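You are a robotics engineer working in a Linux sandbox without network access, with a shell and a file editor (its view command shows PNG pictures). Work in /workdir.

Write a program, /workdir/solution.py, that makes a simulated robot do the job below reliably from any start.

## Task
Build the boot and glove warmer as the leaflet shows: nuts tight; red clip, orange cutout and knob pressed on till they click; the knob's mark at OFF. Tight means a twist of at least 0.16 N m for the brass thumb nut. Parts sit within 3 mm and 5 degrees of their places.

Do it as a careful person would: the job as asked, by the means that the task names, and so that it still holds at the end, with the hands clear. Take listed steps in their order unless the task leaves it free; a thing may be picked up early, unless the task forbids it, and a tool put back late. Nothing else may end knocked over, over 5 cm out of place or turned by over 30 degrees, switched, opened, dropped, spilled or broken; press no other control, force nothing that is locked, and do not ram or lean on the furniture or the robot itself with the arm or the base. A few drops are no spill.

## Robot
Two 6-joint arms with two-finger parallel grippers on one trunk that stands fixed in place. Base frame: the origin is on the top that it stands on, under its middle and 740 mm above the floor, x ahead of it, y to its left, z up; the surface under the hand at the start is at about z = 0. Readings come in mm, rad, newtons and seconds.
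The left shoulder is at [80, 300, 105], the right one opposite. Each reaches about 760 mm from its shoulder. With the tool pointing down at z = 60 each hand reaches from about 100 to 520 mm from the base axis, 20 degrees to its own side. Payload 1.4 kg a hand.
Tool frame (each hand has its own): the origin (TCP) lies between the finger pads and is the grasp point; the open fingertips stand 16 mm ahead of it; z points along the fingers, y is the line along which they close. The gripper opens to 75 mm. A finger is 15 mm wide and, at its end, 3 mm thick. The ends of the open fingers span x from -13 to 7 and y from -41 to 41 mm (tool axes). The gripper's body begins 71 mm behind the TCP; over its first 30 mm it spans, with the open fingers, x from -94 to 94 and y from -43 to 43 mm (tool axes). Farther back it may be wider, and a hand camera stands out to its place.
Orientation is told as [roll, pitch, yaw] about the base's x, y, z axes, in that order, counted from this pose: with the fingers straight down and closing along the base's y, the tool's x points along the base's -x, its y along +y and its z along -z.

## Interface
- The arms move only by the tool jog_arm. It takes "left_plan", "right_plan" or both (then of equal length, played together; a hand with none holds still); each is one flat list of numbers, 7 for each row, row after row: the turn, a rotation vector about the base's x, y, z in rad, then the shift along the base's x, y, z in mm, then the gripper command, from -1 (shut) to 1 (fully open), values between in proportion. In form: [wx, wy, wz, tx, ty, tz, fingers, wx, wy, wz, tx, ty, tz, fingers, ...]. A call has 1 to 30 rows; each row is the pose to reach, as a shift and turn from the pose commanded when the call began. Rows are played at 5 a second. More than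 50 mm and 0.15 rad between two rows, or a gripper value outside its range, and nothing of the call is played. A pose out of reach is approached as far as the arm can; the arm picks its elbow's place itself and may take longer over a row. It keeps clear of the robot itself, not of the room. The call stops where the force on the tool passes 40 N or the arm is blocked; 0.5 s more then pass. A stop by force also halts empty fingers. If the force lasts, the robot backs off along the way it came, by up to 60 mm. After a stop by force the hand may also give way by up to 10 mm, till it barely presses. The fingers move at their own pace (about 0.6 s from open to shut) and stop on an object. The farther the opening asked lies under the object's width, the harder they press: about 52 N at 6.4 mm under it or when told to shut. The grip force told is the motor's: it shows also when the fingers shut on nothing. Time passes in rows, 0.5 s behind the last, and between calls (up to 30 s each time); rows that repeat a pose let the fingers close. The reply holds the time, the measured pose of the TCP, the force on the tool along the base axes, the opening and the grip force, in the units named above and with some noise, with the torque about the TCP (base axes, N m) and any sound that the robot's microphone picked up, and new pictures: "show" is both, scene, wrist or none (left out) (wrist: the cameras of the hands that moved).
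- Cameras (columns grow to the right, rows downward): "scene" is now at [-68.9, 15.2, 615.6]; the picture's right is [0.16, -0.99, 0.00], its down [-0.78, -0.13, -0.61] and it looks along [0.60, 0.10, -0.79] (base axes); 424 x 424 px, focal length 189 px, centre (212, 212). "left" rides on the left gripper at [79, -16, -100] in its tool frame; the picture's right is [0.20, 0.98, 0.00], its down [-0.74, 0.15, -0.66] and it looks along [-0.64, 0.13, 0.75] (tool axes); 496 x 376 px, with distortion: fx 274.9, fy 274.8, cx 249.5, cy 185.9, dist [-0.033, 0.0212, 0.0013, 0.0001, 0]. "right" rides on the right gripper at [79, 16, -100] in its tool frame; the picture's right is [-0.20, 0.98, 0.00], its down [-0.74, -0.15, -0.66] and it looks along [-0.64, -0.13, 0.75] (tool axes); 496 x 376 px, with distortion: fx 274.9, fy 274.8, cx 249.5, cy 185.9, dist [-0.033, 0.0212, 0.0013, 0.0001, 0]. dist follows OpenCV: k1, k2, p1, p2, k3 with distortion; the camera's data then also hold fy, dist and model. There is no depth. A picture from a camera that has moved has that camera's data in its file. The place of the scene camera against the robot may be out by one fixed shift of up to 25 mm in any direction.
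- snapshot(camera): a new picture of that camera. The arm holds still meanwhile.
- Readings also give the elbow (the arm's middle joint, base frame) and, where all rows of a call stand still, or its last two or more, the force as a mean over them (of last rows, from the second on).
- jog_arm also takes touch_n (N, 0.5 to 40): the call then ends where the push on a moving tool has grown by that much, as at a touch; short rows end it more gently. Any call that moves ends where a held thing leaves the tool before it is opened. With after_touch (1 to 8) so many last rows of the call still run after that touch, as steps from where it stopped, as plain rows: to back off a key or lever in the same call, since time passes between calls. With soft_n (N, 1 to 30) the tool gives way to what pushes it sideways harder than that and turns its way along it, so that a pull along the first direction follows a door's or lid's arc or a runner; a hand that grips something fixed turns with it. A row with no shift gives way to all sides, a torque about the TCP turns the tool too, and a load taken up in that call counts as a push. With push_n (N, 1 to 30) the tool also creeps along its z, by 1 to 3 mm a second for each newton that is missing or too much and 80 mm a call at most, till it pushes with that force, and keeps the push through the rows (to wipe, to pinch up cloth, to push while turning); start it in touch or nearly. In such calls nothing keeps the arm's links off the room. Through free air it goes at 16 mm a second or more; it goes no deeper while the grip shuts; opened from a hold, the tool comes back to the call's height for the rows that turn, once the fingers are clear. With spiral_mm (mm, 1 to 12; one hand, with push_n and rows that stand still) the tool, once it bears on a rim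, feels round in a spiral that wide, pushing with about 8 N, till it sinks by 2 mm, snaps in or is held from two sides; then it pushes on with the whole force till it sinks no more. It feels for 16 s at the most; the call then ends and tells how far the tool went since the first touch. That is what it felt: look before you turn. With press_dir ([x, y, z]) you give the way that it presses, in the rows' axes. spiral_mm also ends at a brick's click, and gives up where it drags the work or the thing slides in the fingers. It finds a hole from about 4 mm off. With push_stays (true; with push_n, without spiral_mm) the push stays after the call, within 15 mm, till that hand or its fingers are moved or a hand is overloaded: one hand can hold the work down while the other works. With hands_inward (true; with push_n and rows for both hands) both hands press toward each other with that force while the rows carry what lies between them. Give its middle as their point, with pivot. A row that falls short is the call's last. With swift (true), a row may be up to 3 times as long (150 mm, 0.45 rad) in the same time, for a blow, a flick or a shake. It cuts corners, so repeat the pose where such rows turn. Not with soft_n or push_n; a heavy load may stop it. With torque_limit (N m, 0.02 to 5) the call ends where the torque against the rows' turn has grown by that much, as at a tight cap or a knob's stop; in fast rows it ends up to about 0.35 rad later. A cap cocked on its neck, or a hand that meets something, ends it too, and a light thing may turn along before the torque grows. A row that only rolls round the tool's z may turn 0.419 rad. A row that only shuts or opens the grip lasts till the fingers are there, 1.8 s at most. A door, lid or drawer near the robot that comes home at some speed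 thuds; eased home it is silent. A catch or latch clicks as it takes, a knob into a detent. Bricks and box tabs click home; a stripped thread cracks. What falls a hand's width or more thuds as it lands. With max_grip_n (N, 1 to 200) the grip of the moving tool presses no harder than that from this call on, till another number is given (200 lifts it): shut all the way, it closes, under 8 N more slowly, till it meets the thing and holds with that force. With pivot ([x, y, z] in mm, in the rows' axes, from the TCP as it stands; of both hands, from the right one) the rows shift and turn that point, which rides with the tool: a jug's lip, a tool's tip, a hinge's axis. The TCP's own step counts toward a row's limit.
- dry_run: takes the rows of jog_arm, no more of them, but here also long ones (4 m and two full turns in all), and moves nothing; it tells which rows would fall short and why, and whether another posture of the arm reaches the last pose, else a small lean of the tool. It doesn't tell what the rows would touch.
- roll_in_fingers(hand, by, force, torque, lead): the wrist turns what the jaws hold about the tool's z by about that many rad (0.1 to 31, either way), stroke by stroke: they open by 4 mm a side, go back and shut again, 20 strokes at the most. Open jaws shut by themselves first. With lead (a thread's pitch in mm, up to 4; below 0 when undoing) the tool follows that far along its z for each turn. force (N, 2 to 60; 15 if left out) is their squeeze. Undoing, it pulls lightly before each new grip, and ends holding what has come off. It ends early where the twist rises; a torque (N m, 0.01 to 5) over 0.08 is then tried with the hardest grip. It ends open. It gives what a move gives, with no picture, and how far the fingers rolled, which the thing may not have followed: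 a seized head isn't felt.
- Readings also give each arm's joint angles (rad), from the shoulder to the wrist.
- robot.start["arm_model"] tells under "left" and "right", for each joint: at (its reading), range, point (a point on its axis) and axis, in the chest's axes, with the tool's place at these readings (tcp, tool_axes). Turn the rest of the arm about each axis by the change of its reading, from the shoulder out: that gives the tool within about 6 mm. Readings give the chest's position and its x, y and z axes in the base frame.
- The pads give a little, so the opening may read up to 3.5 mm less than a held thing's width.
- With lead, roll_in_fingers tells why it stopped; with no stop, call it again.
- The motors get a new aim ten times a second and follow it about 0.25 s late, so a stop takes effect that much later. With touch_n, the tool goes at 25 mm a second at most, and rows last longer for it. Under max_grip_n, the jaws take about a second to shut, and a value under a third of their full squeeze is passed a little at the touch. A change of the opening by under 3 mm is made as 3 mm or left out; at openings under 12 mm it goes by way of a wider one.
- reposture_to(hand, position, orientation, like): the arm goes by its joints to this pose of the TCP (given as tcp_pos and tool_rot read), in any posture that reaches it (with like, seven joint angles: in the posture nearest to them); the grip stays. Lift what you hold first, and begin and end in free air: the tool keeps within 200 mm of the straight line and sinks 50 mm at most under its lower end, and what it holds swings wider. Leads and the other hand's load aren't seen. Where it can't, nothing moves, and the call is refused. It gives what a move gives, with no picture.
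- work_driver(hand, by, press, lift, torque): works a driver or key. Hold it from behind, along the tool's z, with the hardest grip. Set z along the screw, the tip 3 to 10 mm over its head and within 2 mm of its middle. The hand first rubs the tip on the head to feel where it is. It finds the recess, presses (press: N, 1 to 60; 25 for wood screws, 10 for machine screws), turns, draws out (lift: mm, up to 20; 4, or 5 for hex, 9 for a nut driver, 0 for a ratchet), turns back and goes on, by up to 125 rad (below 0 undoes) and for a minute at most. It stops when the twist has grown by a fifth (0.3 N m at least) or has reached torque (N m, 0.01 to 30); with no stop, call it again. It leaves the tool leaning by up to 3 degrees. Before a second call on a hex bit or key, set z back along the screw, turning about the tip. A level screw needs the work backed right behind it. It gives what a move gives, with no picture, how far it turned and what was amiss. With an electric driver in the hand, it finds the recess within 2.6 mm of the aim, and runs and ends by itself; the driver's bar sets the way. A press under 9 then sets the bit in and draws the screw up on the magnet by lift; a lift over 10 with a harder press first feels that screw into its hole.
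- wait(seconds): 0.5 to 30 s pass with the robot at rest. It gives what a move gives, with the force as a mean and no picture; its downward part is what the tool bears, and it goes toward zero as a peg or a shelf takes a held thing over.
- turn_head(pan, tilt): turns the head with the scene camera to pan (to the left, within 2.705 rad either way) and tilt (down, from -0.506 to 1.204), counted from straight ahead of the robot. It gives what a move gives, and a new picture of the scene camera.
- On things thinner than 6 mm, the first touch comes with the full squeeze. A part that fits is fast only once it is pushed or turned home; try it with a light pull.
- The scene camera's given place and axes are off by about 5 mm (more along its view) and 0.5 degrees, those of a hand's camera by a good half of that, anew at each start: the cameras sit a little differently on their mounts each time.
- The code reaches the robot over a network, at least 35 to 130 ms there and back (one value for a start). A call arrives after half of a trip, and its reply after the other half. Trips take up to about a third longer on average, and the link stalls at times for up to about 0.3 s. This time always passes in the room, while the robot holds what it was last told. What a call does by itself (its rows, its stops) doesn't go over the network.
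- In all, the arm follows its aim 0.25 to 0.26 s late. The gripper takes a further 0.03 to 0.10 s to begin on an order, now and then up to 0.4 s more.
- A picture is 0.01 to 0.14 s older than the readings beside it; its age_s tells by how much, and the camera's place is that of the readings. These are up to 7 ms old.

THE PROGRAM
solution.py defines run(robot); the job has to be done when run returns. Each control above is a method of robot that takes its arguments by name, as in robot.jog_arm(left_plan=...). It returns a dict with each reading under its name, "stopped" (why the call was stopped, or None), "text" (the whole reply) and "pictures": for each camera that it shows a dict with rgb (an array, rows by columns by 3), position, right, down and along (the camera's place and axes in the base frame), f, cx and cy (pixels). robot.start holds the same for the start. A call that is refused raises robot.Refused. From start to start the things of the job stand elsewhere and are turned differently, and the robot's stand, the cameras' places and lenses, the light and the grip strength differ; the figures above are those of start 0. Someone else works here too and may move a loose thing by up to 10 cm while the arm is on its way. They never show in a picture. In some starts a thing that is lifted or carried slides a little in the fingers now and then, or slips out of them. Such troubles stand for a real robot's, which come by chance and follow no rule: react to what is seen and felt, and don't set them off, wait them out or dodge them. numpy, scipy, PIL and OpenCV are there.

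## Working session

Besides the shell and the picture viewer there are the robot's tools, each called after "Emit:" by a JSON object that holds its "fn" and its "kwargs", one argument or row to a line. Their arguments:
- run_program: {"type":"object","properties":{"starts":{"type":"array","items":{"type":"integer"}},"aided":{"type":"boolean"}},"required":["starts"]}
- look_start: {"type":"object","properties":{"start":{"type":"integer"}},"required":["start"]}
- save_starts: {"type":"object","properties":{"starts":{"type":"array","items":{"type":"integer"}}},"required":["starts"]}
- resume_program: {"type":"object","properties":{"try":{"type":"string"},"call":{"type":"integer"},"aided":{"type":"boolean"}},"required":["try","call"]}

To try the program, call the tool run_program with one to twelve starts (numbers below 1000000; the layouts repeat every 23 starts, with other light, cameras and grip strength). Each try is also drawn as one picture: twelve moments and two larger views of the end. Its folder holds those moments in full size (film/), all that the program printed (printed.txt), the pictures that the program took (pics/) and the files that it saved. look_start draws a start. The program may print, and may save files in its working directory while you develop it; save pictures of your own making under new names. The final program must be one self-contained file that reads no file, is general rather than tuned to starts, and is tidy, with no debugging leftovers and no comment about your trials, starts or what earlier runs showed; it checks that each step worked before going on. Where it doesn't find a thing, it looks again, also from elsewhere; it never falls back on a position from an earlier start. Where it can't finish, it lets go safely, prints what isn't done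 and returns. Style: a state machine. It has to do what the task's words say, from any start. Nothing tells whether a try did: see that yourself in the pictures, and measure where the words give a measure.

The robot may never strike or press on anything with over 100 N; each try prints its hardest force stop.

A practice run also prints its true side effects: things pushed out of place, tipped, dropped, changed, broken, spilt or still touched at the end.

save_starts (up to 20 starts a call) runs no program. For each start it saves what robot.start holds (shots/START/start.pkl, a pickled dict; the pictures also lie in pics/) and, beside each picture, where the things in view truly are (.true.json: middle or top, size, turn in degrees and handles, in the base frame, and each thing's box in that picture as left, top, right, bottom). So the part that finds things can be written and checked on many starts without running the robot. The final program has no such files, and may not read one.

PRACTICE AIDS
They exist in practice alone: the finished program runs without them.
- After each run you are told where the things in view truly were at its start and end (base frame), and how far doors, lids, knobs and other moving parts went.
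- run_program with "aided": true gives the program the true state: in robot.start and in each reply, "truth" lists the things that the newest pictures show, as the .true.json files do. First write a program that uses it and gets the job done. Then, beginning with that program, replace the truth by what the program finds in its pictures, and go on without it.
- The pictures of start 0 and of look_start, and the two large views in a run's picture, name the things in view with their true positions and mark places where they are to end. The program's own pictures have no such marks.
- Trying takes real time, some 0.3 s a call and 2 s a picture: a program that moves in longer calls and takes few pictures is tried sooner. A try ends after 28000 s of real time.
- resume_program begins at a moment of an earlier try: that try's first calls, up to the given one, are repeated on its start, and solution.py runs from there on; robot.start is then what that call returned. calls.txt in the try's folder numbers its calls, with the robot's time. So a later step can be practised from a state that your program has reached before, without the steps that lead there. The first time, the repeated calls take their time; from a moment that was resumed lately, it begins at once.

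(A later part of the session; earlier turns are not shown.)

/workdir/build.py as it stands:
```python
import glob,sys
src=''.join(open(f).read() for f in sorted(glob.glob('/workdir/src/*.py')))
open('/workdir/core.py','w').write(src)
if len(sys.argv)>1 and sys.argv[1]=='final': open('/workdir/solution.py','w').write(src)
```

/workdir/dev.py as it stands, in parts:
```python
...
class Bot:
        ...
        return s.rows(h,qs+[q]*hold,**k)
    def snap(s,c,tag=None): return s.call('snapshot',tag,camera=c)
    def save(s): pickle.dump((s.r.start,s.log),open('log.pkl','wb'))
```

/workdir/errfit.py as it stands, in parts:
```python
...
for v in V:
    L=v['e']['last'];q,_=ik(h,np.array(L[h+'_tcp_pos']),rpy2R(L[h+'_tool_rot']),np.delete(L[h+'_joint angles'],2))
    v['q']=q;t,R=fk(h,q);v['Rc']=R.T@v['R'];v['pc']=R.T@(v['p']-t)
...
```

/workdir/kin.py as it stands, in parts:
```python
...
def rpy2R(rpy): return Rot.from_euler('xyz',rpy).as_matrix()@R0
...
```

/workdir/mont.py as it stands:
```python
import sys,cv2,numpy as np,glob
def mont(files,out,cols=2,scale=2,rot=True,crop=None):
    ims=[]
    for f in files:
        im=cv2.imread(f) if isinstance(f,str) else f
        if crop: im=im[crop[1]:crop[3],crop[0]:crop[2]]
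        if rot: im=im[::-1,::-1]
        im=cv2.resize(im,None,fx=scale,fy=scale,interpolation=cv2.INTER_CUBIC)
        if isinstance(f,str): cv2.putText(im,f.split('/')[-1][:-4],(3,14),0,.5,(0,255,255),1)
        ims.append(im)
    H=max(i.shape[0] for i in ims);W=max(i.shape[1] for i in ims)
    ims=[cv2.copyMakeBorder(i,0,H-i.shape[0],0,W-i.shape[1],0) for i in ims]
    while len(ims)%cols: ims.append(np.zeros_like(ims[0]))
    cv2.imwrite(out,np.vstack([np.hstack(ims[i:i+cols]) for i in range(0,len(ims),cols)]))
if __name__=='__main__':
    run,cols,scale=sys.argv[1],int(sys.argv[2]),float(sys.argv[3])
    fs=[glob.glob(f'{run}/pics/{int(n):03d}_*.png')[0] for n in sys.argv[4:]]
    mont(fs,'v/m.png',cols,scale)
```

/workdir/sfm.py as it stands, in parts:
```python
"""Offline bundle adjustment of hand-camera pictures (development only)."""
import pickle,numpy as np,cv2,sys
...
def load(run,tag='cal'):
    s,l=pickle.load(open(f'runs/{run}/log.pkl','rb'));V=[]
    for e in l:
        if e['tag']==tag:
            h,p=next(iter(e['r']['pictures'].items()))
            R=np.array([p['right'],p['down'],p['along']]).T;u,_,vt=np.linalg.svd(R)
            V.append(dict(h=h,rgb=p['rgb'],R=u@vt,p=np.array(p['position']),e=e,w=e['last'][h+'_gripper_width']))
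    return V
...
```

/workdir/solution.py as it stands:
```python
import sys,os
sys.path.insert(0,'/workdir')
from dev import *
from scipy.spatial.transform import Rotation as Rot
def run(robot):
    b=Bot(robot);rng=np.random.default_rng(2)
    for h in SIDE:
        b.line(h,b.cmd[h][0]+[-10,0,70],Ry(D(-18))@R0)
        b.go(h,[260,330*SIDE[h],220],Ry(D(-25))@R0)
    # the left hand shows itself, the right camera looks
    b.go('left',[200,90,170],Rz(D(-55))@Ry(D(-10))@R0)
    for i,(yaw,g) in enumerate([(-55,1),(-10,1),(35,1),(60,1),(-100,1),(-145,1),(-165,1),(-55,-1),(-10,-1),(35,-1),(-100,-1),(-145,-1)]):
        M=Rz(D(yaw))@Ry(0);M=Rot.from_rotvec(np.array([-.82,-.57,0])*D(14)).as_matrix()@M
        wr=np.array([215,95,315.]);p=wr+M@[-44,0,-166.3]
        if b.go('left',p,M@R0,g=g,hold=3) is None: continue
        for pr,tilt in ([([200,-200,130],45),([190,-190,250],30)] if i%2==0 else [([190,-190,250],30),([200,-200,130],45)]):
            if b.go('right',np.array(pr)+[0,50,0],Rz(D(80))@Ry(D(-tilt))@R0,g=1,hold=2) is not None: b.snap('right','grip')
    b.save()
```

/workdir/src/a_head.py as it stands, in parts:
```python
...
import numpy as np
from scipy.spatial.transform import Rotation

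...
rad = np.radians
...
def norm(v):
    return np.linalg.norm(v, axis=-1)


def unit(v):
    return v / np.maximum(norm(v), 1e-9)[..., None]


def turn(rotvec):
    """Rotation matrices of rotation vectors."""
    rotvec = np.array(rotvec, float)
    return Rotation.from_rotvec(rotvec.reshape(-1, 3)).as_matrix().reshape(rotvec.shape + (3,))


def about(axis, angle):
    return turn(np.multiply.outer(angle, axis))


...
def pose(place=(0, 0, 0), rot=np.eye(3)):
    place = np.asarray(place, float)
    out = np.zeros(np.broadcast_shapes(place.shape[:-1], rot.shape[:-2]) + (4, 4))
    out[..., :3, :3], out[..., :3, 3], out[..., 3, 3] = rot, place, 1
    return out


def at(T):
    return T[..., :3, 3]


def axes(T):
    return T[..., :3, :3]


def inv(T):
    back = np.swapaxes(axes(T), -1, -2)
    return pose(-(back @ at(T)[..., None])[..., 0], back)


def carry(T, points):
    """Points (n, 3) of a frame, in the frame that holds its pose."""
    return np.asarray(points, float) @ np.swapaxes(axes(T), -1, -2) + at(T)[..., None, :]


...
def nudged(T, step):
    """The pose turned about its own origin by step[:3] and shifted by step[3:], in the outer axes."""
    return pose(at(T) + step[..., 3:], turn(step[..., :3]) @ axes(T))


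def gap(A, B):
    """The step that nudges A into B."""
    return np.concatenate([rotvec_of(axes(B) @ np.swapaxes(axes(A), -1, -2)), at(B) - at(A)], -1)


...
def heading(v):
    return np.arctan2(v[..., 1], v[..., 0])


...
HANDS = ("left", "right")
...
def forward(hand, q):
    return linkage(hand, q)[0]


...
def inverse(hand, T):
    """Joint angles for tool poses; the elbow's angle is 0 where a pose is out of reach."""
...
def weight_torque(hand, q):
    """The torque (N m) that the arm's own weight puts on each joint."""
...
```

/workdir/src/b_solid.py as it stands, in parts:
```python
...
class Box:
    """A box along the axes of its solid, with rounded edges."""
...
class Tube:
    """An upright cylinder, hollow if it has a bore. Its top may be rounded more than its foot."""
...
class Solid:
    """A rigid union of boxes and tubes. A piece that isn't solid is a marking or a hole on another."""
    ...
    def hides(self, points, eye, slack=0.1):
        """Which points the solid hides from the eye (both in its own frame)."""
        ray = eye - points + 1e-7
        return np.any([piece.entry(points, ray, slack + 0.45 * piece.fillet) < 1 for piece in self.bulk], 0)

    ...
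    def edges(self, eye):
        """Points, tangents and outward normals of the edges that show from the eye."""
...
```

```bash
cd /workdir; sed -i 's/^from scipy.spatial.transform import Rotation/from scipy.spatial import ConvexHull\nfrom scipy.spatial.transform import Rotation/' src/a_head.py
cat >> src/b_solid.py <<'E'


class Hull:
    """The convex hull of some points. It only hides things and gets in their way."""
    colour, fillet, drawn, solid = None, 0.0, False, True

    def __init__(self, points):
        self.points = np.array(points, float)
        self.lo, self.hi = self.points.min(0), self.points.max(0)
        self.planes = np.unique(ConvexHull(self.points).equations.round(6), axis=0)

    def distance(self, points):
        return (points @ self.planes[:, :3].T + self.planes[:, 3]).max(-1)

    def entry(self, start, ray, inset=0.0):
        rate = ray @ self.planes[:, :3].T
        crossing = -(start @ self.planes[:, :3].T + self.planes[:, 3] + inset) / rate
        near = np.maximum(np.where(rate < 0, crossing, 0).max(-1), 0)
        return np.where(near < np.where(rate > 0, crossing, np.inf).min(-1), near, np.inf)
E
cat > src/c_models.py <<'E'


# ---------------------------------------------------------------- the kit and the hand

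BOARD_TOP = 6.0
FLOOR, RIM, CONSOLE_TOP, GUIDE_TOP = 12.0, 66.0, 36.0, 28.0
SPINDLE, SOCKET, SHAFT = (0, 62), (54, 5), (-110, 0)
STUDS = ((0, 108), (0, -108))
SLOTS = {"heater": (5, 12.6), "dust filter": (-36, 6.6), "charcoal filter": (-72, 8.6)}


def case_solid():
    pieces = [Box((-130, -80), (-65, 65), (BOARD_TOP, CONSOLE_TOP), "grey", fillet=1.0),
              Box((-127, -82), (-60, 60), (CONSOLE_TOP - 0.01, CONSOLE_TOP), "dark", solid=False),
              Box((-76, 76), (-126, 126), (BOARD_TOP, FLOOR), drawn=False),
              Tube(14, (FLOOR, 22), xy=SPINDLE), Tube(3, (22, 56), xy=SPINDLE),
              Tube(11.5, (FLOOR, 22), bore=8.5, xy=SOCKET), Tube(3, (CONSOLE_TOP, 46), xy=SHAFT)]
    for s in (-1, 1):
        pieces += [Box((76 * s, 80 * s), (-120, 120), (BOARD_TOP, RIM), "grey", fillet=1.0),
                   Box((-70, 70), (126 * s, 130 * s), (BOARD_TOP, RIM), "grey", fillet=1.0)]
        pieces += [Tube(10, (BOARD_TOP, RIM), "grey", xy=(70 * s, 120 * t), drawn=False) for t in (-1, 1)]
        for y, half in SLOTS.values():
            pieces.append(Box((28.6 * s, 31.6 * s), (y - half - 3, y + half + 3), (FLOOR, GUIDE_TOP), "guide"))
            pieces += [Box((12.4 * s, 28.6 * s), (y + half * t, y + (half + 3) * t), (FLOOR, GUIDE_TOP), "guide")
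                       for t in (-1, 1)]
    for stud in STUDS:
        pieces += [Tube(7, (FLOOR, RIM), xy=stud), Tube(4, (RIM, 88), xy=stud)]
    return Solid(*pieces, spacing=3.0)


CASE = case_solid()
BOARD = Solid(Box((-155, 155), (-425, 425), (0, BOARD_TOP), "board"), spacing=8.0)

# A finger in sections: tool z, front and back along tool x, thickness.
FINGER = np.array([[16.5, 6.5, -6, 2.8], [-12, 6.5, -25, 6.6], [-48, 7, -58, 23], [-64, 8.5, -94, 24]])


def hand_solid(opening):
    pieces = [Hull(list(itertools.product((8.5, -94), (-62, 62), (-63, -100))))]
    for side, k in itertools.product((-1, 1), range(len(FINGER) - 1)):
        pieces.append(Hull([(x, side * (opening / 2 + y), z) for z, front, back, thick in FINGER[k:k + 2]
                            for x in (front, back) for y in (0, thick)]))
    return Solid(*pieces)
E
cat > src/d_view.py <<'E'


# ---------------------------------------------------------------- pictures and edge fitting

def camera_of(picture):
    """The pose of a picture's camera as the robot reads it."""
    u, _, vt = np.linalg.svd(np.array([picture["right"], picture["down"], picture["along"]], float).T)
    return pose(picture["position"], u @ vt)


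class View:
    """A picture with the pose of its camera; for a hand's camera also the hand and its joint angles."""

    def __init__(self, picture, camera, hand=None, q=None, drift=None, tool=None, opening=0.0):
        self.rgb, self.camera, self.hand, self.q, self.drift = picture["rgb"], camera, hand, q, drift
        self.focal = np.array([picture["f"], picture.get("fy", picture["f"])], float)
        self.centre = np.array([picture["cx"], picture["cy"]], float)
        self.lens = np.array(picture.get("dist", np.zeros(5)), float)
        self.size = np.array(self.rgb.shape[1::-1])
        self.fingers = None if tool is None else hand_solid(opening)
        self.tool_in_camera = None if tool is None else inv(camera) @ tool

    @property
    def eye(self):
        return at(self.camera)

    @property
    def tool(self):
        return self.camera @ self.tool_in_camera

    def project(self, points):
        """Pixels of points; those behind the camera or far to its side land outside the picture."""
        local = (points - self.eye) @ axes(self.camera)
        flat = local[..., :2] / np.maximum(local[..., 2:], np.maximum(norm(local[..., :2])[..., None] / 3, 1e-3))
        x, y, r2 = flat[..., 0], flat[..., 1], (flat ** 2).sum(-1)
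        k1, k2, p1, p2, k3 = self.lens
        skew = np.stack([2 * p1 * x * y + p2 * (r2 + 2 * x * x), p1 * (r2 + 2 * y * y) + 2 * p2 * x * y], -1)
        return (flat * (1 + r2 * (k1 + r2 * (k2 + r2 * k3)))[..., None] + skew) * self.focal + self.centre

    def rays(self, pixels):
        pixels = np.asarray(pixels, float)
        flat = cv2.undistortPoints(((pixels - self.centre) / self.focal).reshape(-1, 1, 2), np.eye(3), self.lens)
        return unit(np.c_[flat[:, 0], np.ones(len(flat))] @ axes(self.camera).T).reshape(pixels.shape[:-1] + (3,))

    def on_plane(self, pixels, height):
        rays = self.rays(pixels)
        return self.eye + rays * (height - self.eye[2]) / np.minimum(rays[..., 2:], -1e-3)

    def framed(self, pixels, border=3):
        return ((pixels > border) & (pixels < self.size - 1 - border)).all(-1)

    def shows(self, points, others=()):
        """Which points are in the picture and hidden neither by the hand nor by the other (solid, pose) pairs."""
        seen = self.framed(self.project(points))
        for solid, T, slack in [(s, T, 0.1) for s, T in others] + (
                [(self.fingers, self.tool, -1.0)] if self.fingers else []):
            if seen.any():
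                back = inv(T)
                seen[seen] = ~solid.hides(carry(back, points[seen]), carry(back, [self.eye])[0], slack)
        return seen

    @cached_property
    def slopes(self):
        smooth = cv2.GaussianBlur(self.rgb.astype(np.float32), (0, 0), 0.6)
        return cv2.Scharr(smooth, -1, 1, 0, scale=1 / 32), cv2.Scharr(smooth, -1, 0, 1, scale=1 / 32)

    @cached_property
    def grain(self):
        """The slope that mere noise has in this picture."""
        return max(0.8, float(np.median(np.sqrt((self.slopes[0][::4, ::4] ** 2).mean(-1)))))

    @cached_property
    def edge_maps(self):
        """Blurred edge strength for each of eight directions."""
        maps = []
        for angle in np.arange(8) * np.pi / 8:
            across = np.sqrt(((self.slopes[0] * np.cos(angle) + self.slopes[1] * np.sin(angle)) ** 2).mean(-1))
            along = np.sqrt(((self.slopes[1] * np.cos(angle) - self.slopes[0] * np.sin(angle)) ** 2).mean(-1))
            strength = np.clip((across - along - self.grain) / (4 * self.grain), 0, 1).astype(np.float32)
            maps.append(cv2.GaussianBlur(strength, (0, 0), 2.0) - cv2.GaussianBlur(strength, (0, 0), 9.0))
        return np.array(maps)

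    def edge_samples(self, solid, T, others=()):
        """Points, pixels and picture normals of a solid's visible edges, and each pixel's rate across its edge."""
        points, tangents, _ = solid.edges(carry(inv(T), [self.eye])[0])
        points, tangents = carry(T, points), tangents @ axes(T).T
        seen = self.shows(points, others)
        points, tangents = points[seen], tangents[seen]
        pixels = self.project(points)
        rates = (self.project(points[:, None] + 0.01 * np.eye(3)) - pixels[:, None]) * 100
        along = unit(np.einsum("nk,nkj->nj", tangents, rates))
        normals = np.c_[-along[:, 1], along[:, 0]]
        return points, pixels, normals, np.einsum("nkj,nj->nk", rates, normals)

    def edge_peaks(self, pixels, normals, reach):
        """Offsets and weights of the three strongest edges across each sample."""
        steps = np.arange(-reach - 0.5, reach + 0.6, 0.5)
        grid = (pixels[:, None] + normals[:, None] * steps[:, None]).astype(np.float32)
        slope = sum(cv2.remap(s, grid[..., 0], grid[..., 1], cv2.INTER_CUBIC) * normals[:, k, None, None]
                    for k, s in enumerate(self.slopes))
        slope = np.sqrt((slope ** 2).mean(-1))
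        before, here, after = slope[:, :-2], slope[:, 1:-1], slope[:, 2:]
        peaks = np.where((here > before) & (here >= after), here, 0)
        offsets = steps[1:-1] + 0.25 * (before - after) / np.minimum(before - 2 * here + after, -1e-6)
        best = np.argsort(-peaks, 1)[:, :3]
        peaks, offsets = np.take_along_axis(peaks, best, 1), np.take_along_axis(offsets, best, 1)
        weights = np.clip((peaks / self.grain - 1.5) / 4, 0, 1) * np.sqrt(peaks / np.maximum(peaks[:, :1], 1e-6))
        return np.where(peaks > 0, offsets, 0), weights


@dataclass
class Fit:
    T: np.ndarray
    info: np.ndarray      # what the pictures tell about a nudge of T
    support: float        # share of the edge samples that lie on an edge of the picture
    count: int


def fit_edges(views, solids, T, info, others=(), reaches=(4, 2, 1.5), start=None):
    """Fits the pose of solids that share a frame to the edges in the views.

    T is the expected pose and info the inverse covariance of its nudge. The search begins at start, or at T.
    """
    current = T if start is None else start
    seen, support, count = np.zeros((6, 6)), 0.0, 0
    for reach in reaches:
        rows, offsets, weights = [], [], []
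        for view, solid in itertools.product(views, solids):
            rest = [(other, current) for other in solids if other is not solid]
            points, pixels, normals, rates = view.edge_samples(solid, current, list(others) + rest)
            if len(points):
                offset, weight = view.edge_peaks(pixels, normals, reach)
                rows.append(np.c_[np.cross(points - at(current), rates), rates])
                offsets.append(offset)
                weights.append(weight)
        if not rows:
            return Fit(current, np.zeros((6, 6)), 0.0, 0)
        rows, offsets, weights = np.vstack(rows), np.vstack(offsets), np.vstack(weights)
        step, so_far = np.zeros(6), gap(T, current)
        for spread in np.geomspace(reach / 2, max(0.45, reach / 6), 6):
            misses = offsets - (rows @ step)[:, None]
            likely = weights * np.exp(-0.5 * (misses / spread) ** 2)
            share = likely / (likely.sum(1, keepdims=True) + 0.25)
            seen = rows.T @ (rows * share.sum(1, keepdims=True))
            step = np.linalg.solve(seen + info, rows.T @ (share * offsets).sum(1) - info @ so_far)
        current = nudged(current, step)
        misses = offsets - (rows @ step)[:, None]
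        support, count = float((weights * np.exp(-0.5 * (misses / 0.7) ** 2)).max(1).mean()), len(rows)
    return Fit(current, seen, support, count)


def certainty(turns, shifts, rot=np.eye(3)):
    """Inverse covariance of a nudge from its standard deviations (degrees, mm) along the axes rot."""
    both = np.kron(np.eye(2), rot)
    return both @ np.diag(np.r_[rad(np.broadcast_to(turns, 3)), np.broadcast_to(shifts, 3)] ** -2.0) @ both.T


def lever(arm):
    """Turns a nudge about one point into the same nudge about a point that lies arm further."""
    out = np.eye(6)
    out[3:, :3] = np.cross(np.eye(3), arm).T
    return out


def scan_camera(view, solids, T, span):
    """Camera poses, turned by up to span pixels, from which the solids' edges fall best on the picture's."""
    found = [view.edge_samples(solid, T) for solid in solids]
    pixels, normals = (np.vstack([f[k] for f in found]) for k in (1, 2))
    if len(pixels) < 60:
        return []
    pick = np.linspace(0, len(pixels) - 1, min(len(pixels), 350)).astype(int)
    pixels, bins = pixels[pick], np.round(heading(normals[pick]) * 8 / np.pi).astype(int) % 8
    pans = np.stack(np.meshgrid(*[np.arange(-span, span + 1, 3.0)] * 2), -1).reshape(-1, 2) / view.focal
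    flat = (pixels - view.centre) / view.focal
    ranked = []
    for roll, zoom in itertools.product(rad([-3, -1.5, 0, 1.5, 3]), (0.96, 1, 1.04)):
        rots = turn(np.c_[pans[:, 1], -pans[:, 0], np.full(len(pans), roll)])
        local = np.c_[flat.mean(0) + (flat - flat.mean(0)) * zoom, np.ones(len(flat))] @ rots
        spots = np.round(local[..., :2] / local[..., 2:] * view.focal + view.centre).astype(int)
        inside = view.framed(spots, 0)
        spots = np.clip(spots, 0, view.size - 1)
        scores = (view.edge_maps[bins, spots[..., 1], spots[..., 0]] * inside).mean(1)
        closer = (at(T) - view.eye) * (1 - 1 / zoom)
        ranked.append((scores.max(), pose(view.eye + closer, axes(view.camera) @ rots[scores.argmax()])))
    return [camera for _, camera in sorted(ranked, key=lambda entry: -entry[0])[:4]]


# ---------------------------------------------------------------- self-calibration

class Calibration:
    """Where the tools and cameras truly are, learnt from every picture of the case.

    For each arm: the joints' zero errors, their give under the arm's weight, their play and the camera's mount.
    The last three unknowns are the case's heading and place.
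    """
    ARM_MEAN = np.r_[np.zeros(6), [0, 0.001, 0.001, 0.012, 0.012, 0], [0.002, 0, 0, 0.001, 0.001, 0.001], np.zeros(6)]
    ARM_SPREAD = np.r_[[0.015, 0.02, 0.02, 0.05, 0.04, 0.03], [1e-6, 5e-4, 5e-4, 0.005, 0.005, 1e-6],
                       [0.001, 4e-4, 4e-4, 7e-4, 7e-4, 7e-4], [0.007] * 3, [2.0] * 3]
    UNMODELLED = np.diag(np.r_[rad([0.08] * 3), [0.35] * 3] ** 2)

    def __init__(self, mounts, case):
        self.mounts, self.sightings = mounts, []
        self.prior = np.r_[self.ARM_MEAN, self.ARM_MEAN, heading(axes(case) @ X), at(case)[:2]]
        self.spread = np.r_[self.ARM_SPREAD, self.ARM_SPREAD, 0.03, 20, 20]
        self.values, self.covariance = self.prior.copy(), np.diag(self.spread ** 2)

    @staticmethod
    def _own(hand, values):
        start = 24 * HANDS.index(hand)
        return np.split(values[..., start:start + 24], 4, -1)

    @staticmethod
    def _case(values):
        return pose(values[..., -2:] @ np.eye(2, 3), about(Z, values[..., -3]))

    @property
    def case(self):
        return self._case(self.values)

    def bend(self, hand, q, drift=0.0, values=None):
        """What to add to read joint angles to get the true ones; drift is the way that each last moved."""
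        zero, give, play, _ = self._own(hand, self.values if values is None else values)
        return zero + give * weight_torque(hand, q) - play * drift

    def mount(self, hand, values=None):
        error = self._own(hand, self.values if values is None else values)[3]
        return self.mounts[hand] @ pose(error[..., 3:], turn(error[..., :3]))

    def camera(self, hand, q, drift, values=None):
        return forward(hand, q + self.bend(hand, q, drift, values)) @ self.mount(hand, values)

    def _case_seen(self, hand, q, drift):
        """The camera's pose in the case's frame, and how its nudge follows the unknowns."""
        steps = 1e-3 * self.spread
        values = (self.values + np.r_[np.zeros((1, len(steps))), np.diag(steps)])[:, None]
        seen = inv(self._case(values)) @ self.camera(hand, q, drift, values)
        return seen[0], np.moveaxis(gap(seen[:1], seen[1:]), 0, -1) / steps

    def doubt(self, view):
        """Covariance of the nudge of the view's camera against the case, in the case's axes."""
        rates = self._case_seen(view.hand, view.q[None], view.drift[None])[1][0]
        return rates @ self.covariance @ rates.T + self.UNMODELLED

    def sight(self, view, solids, others=()):
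        """Finds the view's camera from the solids, which lie in the case's frame. Gives a Fit of the camera."""
        case, expected, doubt = self.case, view.camera, self.doubt(view)
        both = np.kron(np.eye(2), axes(case))
        to_case = lever(at(case) - at(expected)) @ both
        info = np.linalg.inv(4 * to_case @ doubt @ to_case.T)
        slack = view.focal[0] * np.sqrt(np.trace(doubt[:3, :3]) + np.trace(doubt[3:, 3:]) / 300 ** 2)
        starts = scan_camera(view, solids, case, min(54, 3 * np.ceil(slack))) if slack > 3 else [expected]
        fits = []
        for start in starts:
            moved = expected @ inv(start)
            fits.append(fit_edges([view], solids, case, info, [(s, moved @ T) for s, T in others],
                                  (7, 4, 2.5, 1.5) if slack > 3 else (4, 2, 1.5), moved @ case))
        if not fits:
            return Fit(expected, np.zeros((6, 6)), 0.0, 0)
        best = max(fits, key=lambda fit: fit.support)
        return Fit(case @ inv(best.T) @ expected, to_case.T @ best.info @ to_case, best.support, best.count)

    def learn(self, view, fit):
        """Adds a sighting of the case and solves for the unknowns again."""
        info = np.linalg.inv(np.linalg.inv(fit.info / 4 + 1e-6 * np.eye(6)) + self.UNMODELLED)
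        self.sightings.append((view.hand, view.q, view.drift, inv(self.case) @ fit.T, info))
        for _ in range(2):
            normal, pull = np.diag(self.spread ** -2), (self.prior - self.values) / self.spread ** 2
            for hand in HANDS:
                own = [sighting[1:] for sighting in self.sightings if sighting[0] == hand]
                if own:
                    q, drift, seen, info = (np.array(column) for column in zip(*own))
                    expected, rates = self._case_seen(hand, q, drift)
                    miss = gap(expected, seen)
                    trust = info / (1 + np.einsum("ni,nij,nj->n", miss, info, miss) / 40)[:, None, None] ** 0.5
                    weighted = np.einsum("nik,nij->nkj", rates, trust)
                    normal = normal + np.einsum("nkj,njl->kl", weighted, rates)
                    pull = pull + np.einsum("nkj,nj->k", weighted, miss)
            self.covariance = np.linalg.inv(normal)
            self.values = self.values + self.covariance @ pull
E
cat > old.py <<'E'
"""Turns logs of the early probes into Views (development only)."""
import pickle,numpy as np,cv2
import core as c,kin
from core import *
np.set_printoptions(precision=2,suppress=True,linewidth=190)
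def toq(h,L): return inverse(h,pose(L[h+'_tcp_pos'],kin.rpy2R(L[h+'_tool_rot'])))
def load(run):
    s,l=pickle.load(open(f'runs/{run}/log.pkl','rb'));out=[]
    mounts={h:inv(forward(h,toq(h,s)))@camera_of(s['pictures'][h]) for h in HANDS}
    prev={h:toq(h,s) for h in HANDS};drift={h:np.zeros(6) for h in HANDS}
    for e in l:
        for h in HANDS:
            q=toq(h,e['last']);drift[h]=np.clip(drift[h]+(q-prev[h])/.004,-1,1);prev[h]=q
        if e['name']=='snapshot' and e['k']['camera']!='scene':
            h=e['k']['camera'];out.append(dict(h=h,pic=e['r']['pictures'][h],q=prev[h],drift=drift[h].copy(),w=e['last'][h+'_gripper_width'],e=e))
    return mounts,out
def mk(cal,o):
    cam=cal.camera(o['h'],o['q'],o['drift']);return View(o['pic'],cam,o['h'],o['q'],o['drift'],cam@inv(cal.mount(o['h'])),o['w'])
def draw(v,items,sc=2,others=()):
    im=cv2.resize(v.rgb[:,:,::-1],None,fx=sc,fy=sc,interpolation=cv2.INTER_CUBIC)
    for s,T in items:
        for u in v.edge_samples(s,T,others)[1]: cv2.circle(im,tuple(int(x) for x in ((u+.5)*sc-.5)*16),11,(0,0,255),-1,cv2.LINE_AA,4)
    return im
E
python3 build.py; cat > t5.py <<'E'
from old import *
import time
from mont import mont
for run,cy,sel in [('005_start5',205,range(60)),('006_start0',5,list(range(12))+list(range(44,52)))]:
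    mounts,O=load(run);cal=Calibration(mounts,pose([352,cy-9,0],about(Z,.02)))
    for n,i in enumerate(sel):
        t=time.time();v=mk(cal,O[i]);f=cal.sight(v,[CASE,BOARD]);g=gap(v.camera,f.T)
        if f.support>.3: cal.learn(v,f)
        if n<8 or n%8==4: print(i,round(f.support,2),f.count,np.degrees(g[:3]),g[3:],cal.values[-3:]*[57.3,1,1],round(time.time()-t,2))
    for k in(0,24): print((cal.values[k:k+24]*np.r_[[1000]*21,1,1,1]).reshape(4,6).round(1).tolist())
    print('sd',(np.sqrt(np.diag(cal.covariance))[:24]*np.r_[[1000]*21,1,1,1]).reshape(4,6).round(1).tolist(),np.sqrt(np.diag(cal.covariance))[-3:])
    pickle.dump(cal.values,open(f'runs/{run}/cal.pkl','wb'))
E
python3 t5.py
```

```text
0 0.75 1135 [ 0.16 -2.9   2.18] [  0.41 -11.76  -0.05] [  0.08 356.18 204.75] 0.95
1 0.68 1505 [-0.18 -0.06 -0.11] [ 3.53  1.4  -0.55] [  0.45 353.84 206.98] 0.48
2 0.71 1167 [ 0.23 -0.26  0.09] [-0.93 -0.23 -1.79] [  0.34 353.46 205.97] 0.06
3 0.7 1248 [ 0.36 -0.16  0.09] [ 0.79 -2.59 -0.71] [  0.18 353.03 206.31] 0.43
4 0.67 1666 [ 0.27 -0.09 -0.01] [-0.56 -0.15 -0.88] [  0.26 352.6  206.57] 0.07
5 0.71 1027 [ 0.17 -0.02 -0.05] [-1.04 -0.15 -0.42] [  0.31 352.91 206.15] 0.06
6 0.73 1219 [-0.33  0.05 -0.05] [0.34 1.21 0.96] [  0.27 352.9  205.94] 0.06
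7 0.72 1202 [-0.17  0.02  0.07] [0.03 0.91 0.06] [  0.22 353.26 205.74] 0.06
12 0.73 1106 [-0.14 -0.03  0.09] [-0.2   0.66  0.56] [  0.14 353.59 205.54] 0.06
20 0.65 1435 [ 0.12  0.   -0.04] [-0.05 -0.53  0.23] [  0.1  353.55 205.42] 0.07
28 0.71 1455 [ 0.09 -0.11 -0.01] [-0.39 -0.08 -0.6 ] [  0.15 353.53 205.71] 0.07
36 0.75 1272 [-0.04 -0.04 -0.  ] [ 0.47 -0.22  0.04] [  0.19 353.26 205.82] 0.07
44 0.75 1015 [-0.18 -0.15 -0.01] [-0.43  0.33 -0.03] [  0.17 353.22 205.82] 0.06
52 0.69 1328 [-0.1  -0.08 -0.01] [-0.35  0.54 -0.07] [  0.16 353.22 205.82] 0.07
[[2.7, -6.1, -0.2, -38.2, 6.3, 14.1], [0.0, 0.3, 1.0, 4.7, -0.8, 0.0], [2.1, 0.1, 0.0, 0.8, 1.0, 0.5], [-7.2, 3.3, -1.0, 1.5, 0.0, -2.7]]
[[0.0, 0.0, 0.0, 0.0, 0.0, 0.0], [0.0, 1.0, 1.0, 12.0, 12.0, 0.0], [2.0, 0.0, 0.0, 1.0, 1.0, 1.0], [0.0, 0.0, 0.0, 0.0, 0.0, 0.0]]
sd [[13.1, 2.0, 4.0, 1.9, 0.5, 6.4], [0.0, 0.2, 0.5, 1.0, 2.2, 0.0], [0.2, 0.2, 0.2, 0.2, 0.2, 0.2], [0.5, 4.1, 4.7, 0.8, 0.4, 0.4]] [0.01 1.28 3.86]
0 0.73 1444 [ 1.24 -2.25  2.4 ] [  2.18 -10.1    2.5 ] [ -0.09 354.4    1.52] 0.9
1 0.74 1280 [ 0.26 -0.03 -0.08] [ 2.12 -1.89  1.14] [  0.14 352.31   3.01] 0.45
2 0.76 1320 [ 0.23 -0.38 -0.04] [ 0.1  -1.86 -1.23] [  0.33 354.77   4.66] 0.06
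3 0.74 1316 [ 0.08 -0.1   0.18] [ 0.48 -0.15 -0.03] [  0.35 354.86   4.99] 0.06
4 0.72 1414 [-0.03  0.31 -0.04] [0.55 0.27 1.6 ] [  0.26 354.55   5.11] 0.06
5 0.75 1227 [ 0.02  0.03 -0.13] [0.75 0.12 1.04] [  0.29 354.17   4.85] 0.06
6 0.72 1377 [-0.09  0.08 -0.09] [0.   0.55 0.73] [  0.24 354.07   4.89] 0.06
7 0.75 1329 [-0.04  0.06 -0.19] [-0.56  0.44 -0.5 ] [  0.22 354.38   5.54] 0.06
44 0.75 1271 [3.15 0.2  2.16] [12.52 -0.34 -1.19] [  1.26 348.9    9.45] 0.84
[[27.4, 4.5, -4.4, 48.3, 36.1, 30.0], [0.0, 0.6, 1.0, 8.6, 8.2, 0.0], [2.6, 0.3, -0.1, 0.6, 0.4, 0.9], [-3.3, 1.0, 1.4, -1.2, -3.0, -0.1]]
[[31.6, 3.5, -20.9, -21.7, -18.2, 24.5], [0.0, 0.5, 0.9, 8.6, 8.6, -0.0], [2.2, 0.4, -0.2, 0.7, 0.9, 0.7], [-2.3, 2.3, -0.1, 0.1, 0.8, -1.9]]
sd [[3.3, 6.7, 8.7, 4.9, 2.0, 8.0], [0.0, 0.4, 0.5, 4.2, 4.4, 0.0], [0.5, 0.3, 0.3, 0.5, 0.5, 0.5], [1.8, 4.3, 4.9, 0.9, 0.8, 0.9]] [0.   1.12 1.28]
```

```bash
cd /workdir && ls -la && wc -l src/*.py && cat src/a_head.py
```

```text
total 160
drwxr-xr-x  9 agent agent  4096 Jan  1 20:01 .
drwxr-xr-x 22 root  root   4096 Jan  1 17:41 ..
drwxr-xr-x  2 agent agent  4096 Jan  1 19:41 __pycache__
-rw-r--r--  1 agent agent   221 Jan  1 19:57 build.py
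-rw-r--r--  1 agent agent  9722 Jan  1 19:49 cams5.pkl
-rw-r--r--  1 agent agent 30973 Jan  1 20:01 core.py
-rw-r--r--  1 agent agent  2504 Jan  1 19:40 dev.py
-rw-r--r--  1 agent agent  1956 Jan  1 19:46 errfit.py
-rw-r--r--  1 agent agent  3744 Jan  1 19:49 fitgeo.py
-rw-r--r--  1 agent agent  3674 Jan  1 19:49 geo.py
-rw-r--r--  1 agent agent  1618 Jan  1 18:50 kin.py
-rw-r--r--  1 agent agent   879 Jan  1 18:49 kin0.py
-rw-r--r--  1 agent agent   707 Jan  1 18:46 mk.py
-rw-r--r--  1 agent agent   953 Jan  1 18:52 mont.py
-rw-r--r--  1 agent agent  1308 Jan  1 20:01 old.py
-rw-r--r--  1 agent agent  2436 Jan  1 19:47 ortho.py
drwxr-xr-x  2 agent agent  4096 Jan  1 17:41 pics
drwxr-xr-x  7 agent agent  4096 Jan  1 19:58 runs
-rw-r--r--  1 agent agent  4598 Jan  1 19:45 sfm.py
drwxr-xr-x 42 agent agent  4096 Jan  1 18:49 shots
-rw-r--r--  1 agent agent  1021 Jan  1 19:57 solution.py
drwxr-xr-x  2 agent agent  4096 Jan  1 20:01 src
drwxr-xr-x  3 agent agent  4096 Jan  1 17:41 start0
-rw-r--r--  1 agent agent   728 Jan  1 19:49 t1.py
-rw-r--r--  1 agent agent   994 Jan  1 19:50 t2.py
-rw-r--r--  1 agent agent   832 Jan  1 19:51 t3.py
-rw-r--r--  1 agent agent   978 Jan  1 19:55 t4.py
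-rw-r--r--  1 agent agent   836 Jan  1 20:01 t5.py
-rw-r--r--  1 agent agent   579 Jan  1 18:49 tab.py
drwxr-xr-x  2 agent agent  4096 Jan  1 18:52 v
  168 src/a_head.py
  160 src/b_solid.py
   43 src/c_models.py
  279 src/d_view.py
  650 total
"""Builds the boot and glove warmer with two arms.

Units are mm, rad, N and s. A pose is a 4 x 4 matrix; most helpers also take stacks of them.
"""
import itertools
from dataclasses import dataclass, field
from functools import cached_property

import cv2
import numpy as np
from scipy.spatial import ConvexHull
from scipy.spatial.transform import Rotation

X, Y, Z = np.eye(3)
rad = np.radians


# ---------------------------------------------------------------- poses

def norm(v):
    return np.linalg.norm(v, axis=-1)


def unit(v):
    return v / np.maximum(norm(v), 1e-9)[..., None]


def turn(rotvec):
    """Rotation matrices of rotation vectors."""
    rotvec = np.array(rotvec, float)
    return Rotation.from_rotvec(rotvec.reshape(-1, 3)).as_matrix().reshape(rotvec.shape + (3,))


def about(axis, angle):
    return turn(np.multiply.outer(angle, axis))


def rotvec_of(rot):
    return Rotation.from_matrix(np.array(rot).reshape(-1, 3, 3)).as_rotvec().reshape(rot.shape[:-1])


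def pose(place=(0, 0, 0), rot=np.eye(3)):
    place = np.asarray(place, float)
    out = np.zeros(np.broadcast_shapes(place.shape[:-1], rot.shape[:-2]) + (4, 4))
    out[..., :3, :3], out[..., :3, 3], out[..., 3, 3] = rot, place, 1
    return out


def at(T):
    return T[..., :3, 3]


def axes(T):
    return T[..., :3, :3]


def inv(T):
    back = np.swapaxes(axes(T), -1, -2)
    return pose(-(back @ at(T)[..., None])[..., 0], back)


def carry(T, points):
    """Points (n, 3) of a frame, in the frame that holds its pose."""
    return np.asarray(points, float) @ np.swapaxes(axes(T), -1, -2) + at(T)[..., None, :]


def shifted(T, shift):
    return pose(at(T) + shift, axes(T))


def nudged(T, step):
    """The pose turned about its own origin by step[:3] and shifted by step[3:], in the outer axes."""
    return pose(at(T) + step[..., 3:], turn(step[..., :3]) @ axes(T))


def gap(A, B):
    """The step that nudges A into B."""
    return np.concatenate([rotvec_of(axes(B) @ np.swapaxes(axes(A), -1, -2)), at(B) - at(A)], -1)


def aligning(a, b):
    """The smallest rotation that takes direction a to direction b."""
    axis = np.cross(a, b)
    return about(unit(axis), np.arctan2(norm(axis), a @ b))


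def heading(v):
    return np.arctan2(v[..., 1], v[..., 0])


def wrap(angle):
    return (angle + np.pi) % (2 * np.pi) - np.pi


# ---------------------------------------------------------------- arm kinematics

HANDS = ("left", "right")
SIDE = {"left": 1, "right": -1}
DOWN = np.diag([-1.0, 1.0, -1.0])
SHOULDER = np.array([20.0, 0, 105])
UPPER_ARM = np.array([0, 0, 264.0])
FOREARM = np.array([245.0, 0, 60])
WRIST = np.array([0, 0, -74.0])
HAND = np.array([-44.0, 0, -166.3])
JOINT_MIN = np.array([-2.5, -1.45, 0.34, -1.53, -1.45, -2.04])
JOINT_MAX = np.array([2.5, 2.0, 2.95, 1.53, 1.45, 2.04])


def base_of(hand):
    return np.array([60.0, 300 * SIDE[hand], 0])


def linkage(hand, q):
    """Tool pose, a point on each joint's axis and the axes. Joints count alike on both arms."""
    q = np.asarray(q, float)
    swing = about(Z, q[..., 0])
    upper = swing @ about(Y, q[..., 1])
    fore = upper @ about(Y, q[..., 2] - np.pi / 2)
    wrist = fore @ about(Y, q[..., 3] - np.pi / 2)
    yawed = wrist @ about(X, q[..., 4])
    rolled = yawed @ about(Z, q[..., 5])
    root = np.broadcast_to(base_of(hand), q.shape[:-1] + (3,))
    shoulder = root + swing @ SHOULDER
    elbow = shoulder + upper @ UPPER_ARM
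    bend = elbow + fore @ FOREARM
    centre = bend + wrist @ WRIST
    points = np.stack([root, shoulder, elbow, bend, centre, centre], -2)
    dirs = np.stack([swing @ Z, swing @ Y, swing @ Y, swing @ Y, wrist @ X, yawed @ Z], -2)
    return pose(centre + rolled @ HAND, rolled @ DOWN), points, dirs


def forward(hand, q):
    return linkage(hand, q)[0]


def jacobian(hand, q, point=None):
    """Turn and shift of a point that rides on the tool (default: the TCP), for each joint."""
    tool, points, dirs = linkage(hand, q)
    point = at(tool) if point is None else point
    return np.swapaxes(np.concatenate([dirs, np.cross(dirs, point[..., None, :] - points)], -1), -1, -2)


def inverse(hand, T):
    """Joint angles for tool poses; the elbow's angle is 0 where a pose is out of reach."""
    rolled = axes(T) @ DOWN
    centre = at(T) - rolled @ HAND - base_of(hand)
    swing = heading(centre)
    rest = about(Z, -swing) @ rolled
    pitch = np.arctan2(rest[..., 0, 2], rest[..., 2, 2])
    out = norm(centre[..., :2]) - WRIST[2] * np.sin(pitch) - SHOULDER[0]
    up = centre[..., 2] - WRIST[2] * np.cos(pitch) - SHOULDER[2]
    a, b = norm(UPPER_ARM), norm(FOREARM)
    cosine = (out ** 2 + up ** 2 - a * a - b * b) / (2 * a * b)
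    bent = np.arccos(np.clip(cosine, -1, 1))
    shoulder = np.arctan2(out, up) - np.arctan2(b * np.sin(bent), a + b * np.cos(bent))
    elbow = bent + np.arctan2(FOREARM[2], FOREARM[0])
    return np.stack([swing, shoulder, np.where(cosine < 1, elbow, 0), wrap(pitch + np.pi - shoulder - elbow),
                     -np.arcsin(np.clip(rest[..., 1, 2], -1, 1)), np.arctan2(rest[..., 1, 0], rest[..., 1, 1])], -1)


def weight_torque(hand, q):
    """The torque (N m) that the arm's own weight puts on each joint."""
    tool, points, dirs = linkage(hand, q)
    middles = (points[..., 1:4, :] + points[..., 2:5, :]) / 2
    masses = np.concatenate([middles, carry(tool, [[-44, 0, -131], [-25, 0, -85]])], -2)
    weights = np.array([1.47, 0.98, 0.47, 0.4, 0.75]) * 9.81e-3 * (np.arange(1, 6) >= np.arange(6)[:, None])
    levers = np.einsum("jm,...mk->...jk", weights, masses) - weights.sum(1)[:, None] * points
    return (np.cross(levers, -Z) * dirs).sum(-1)
```

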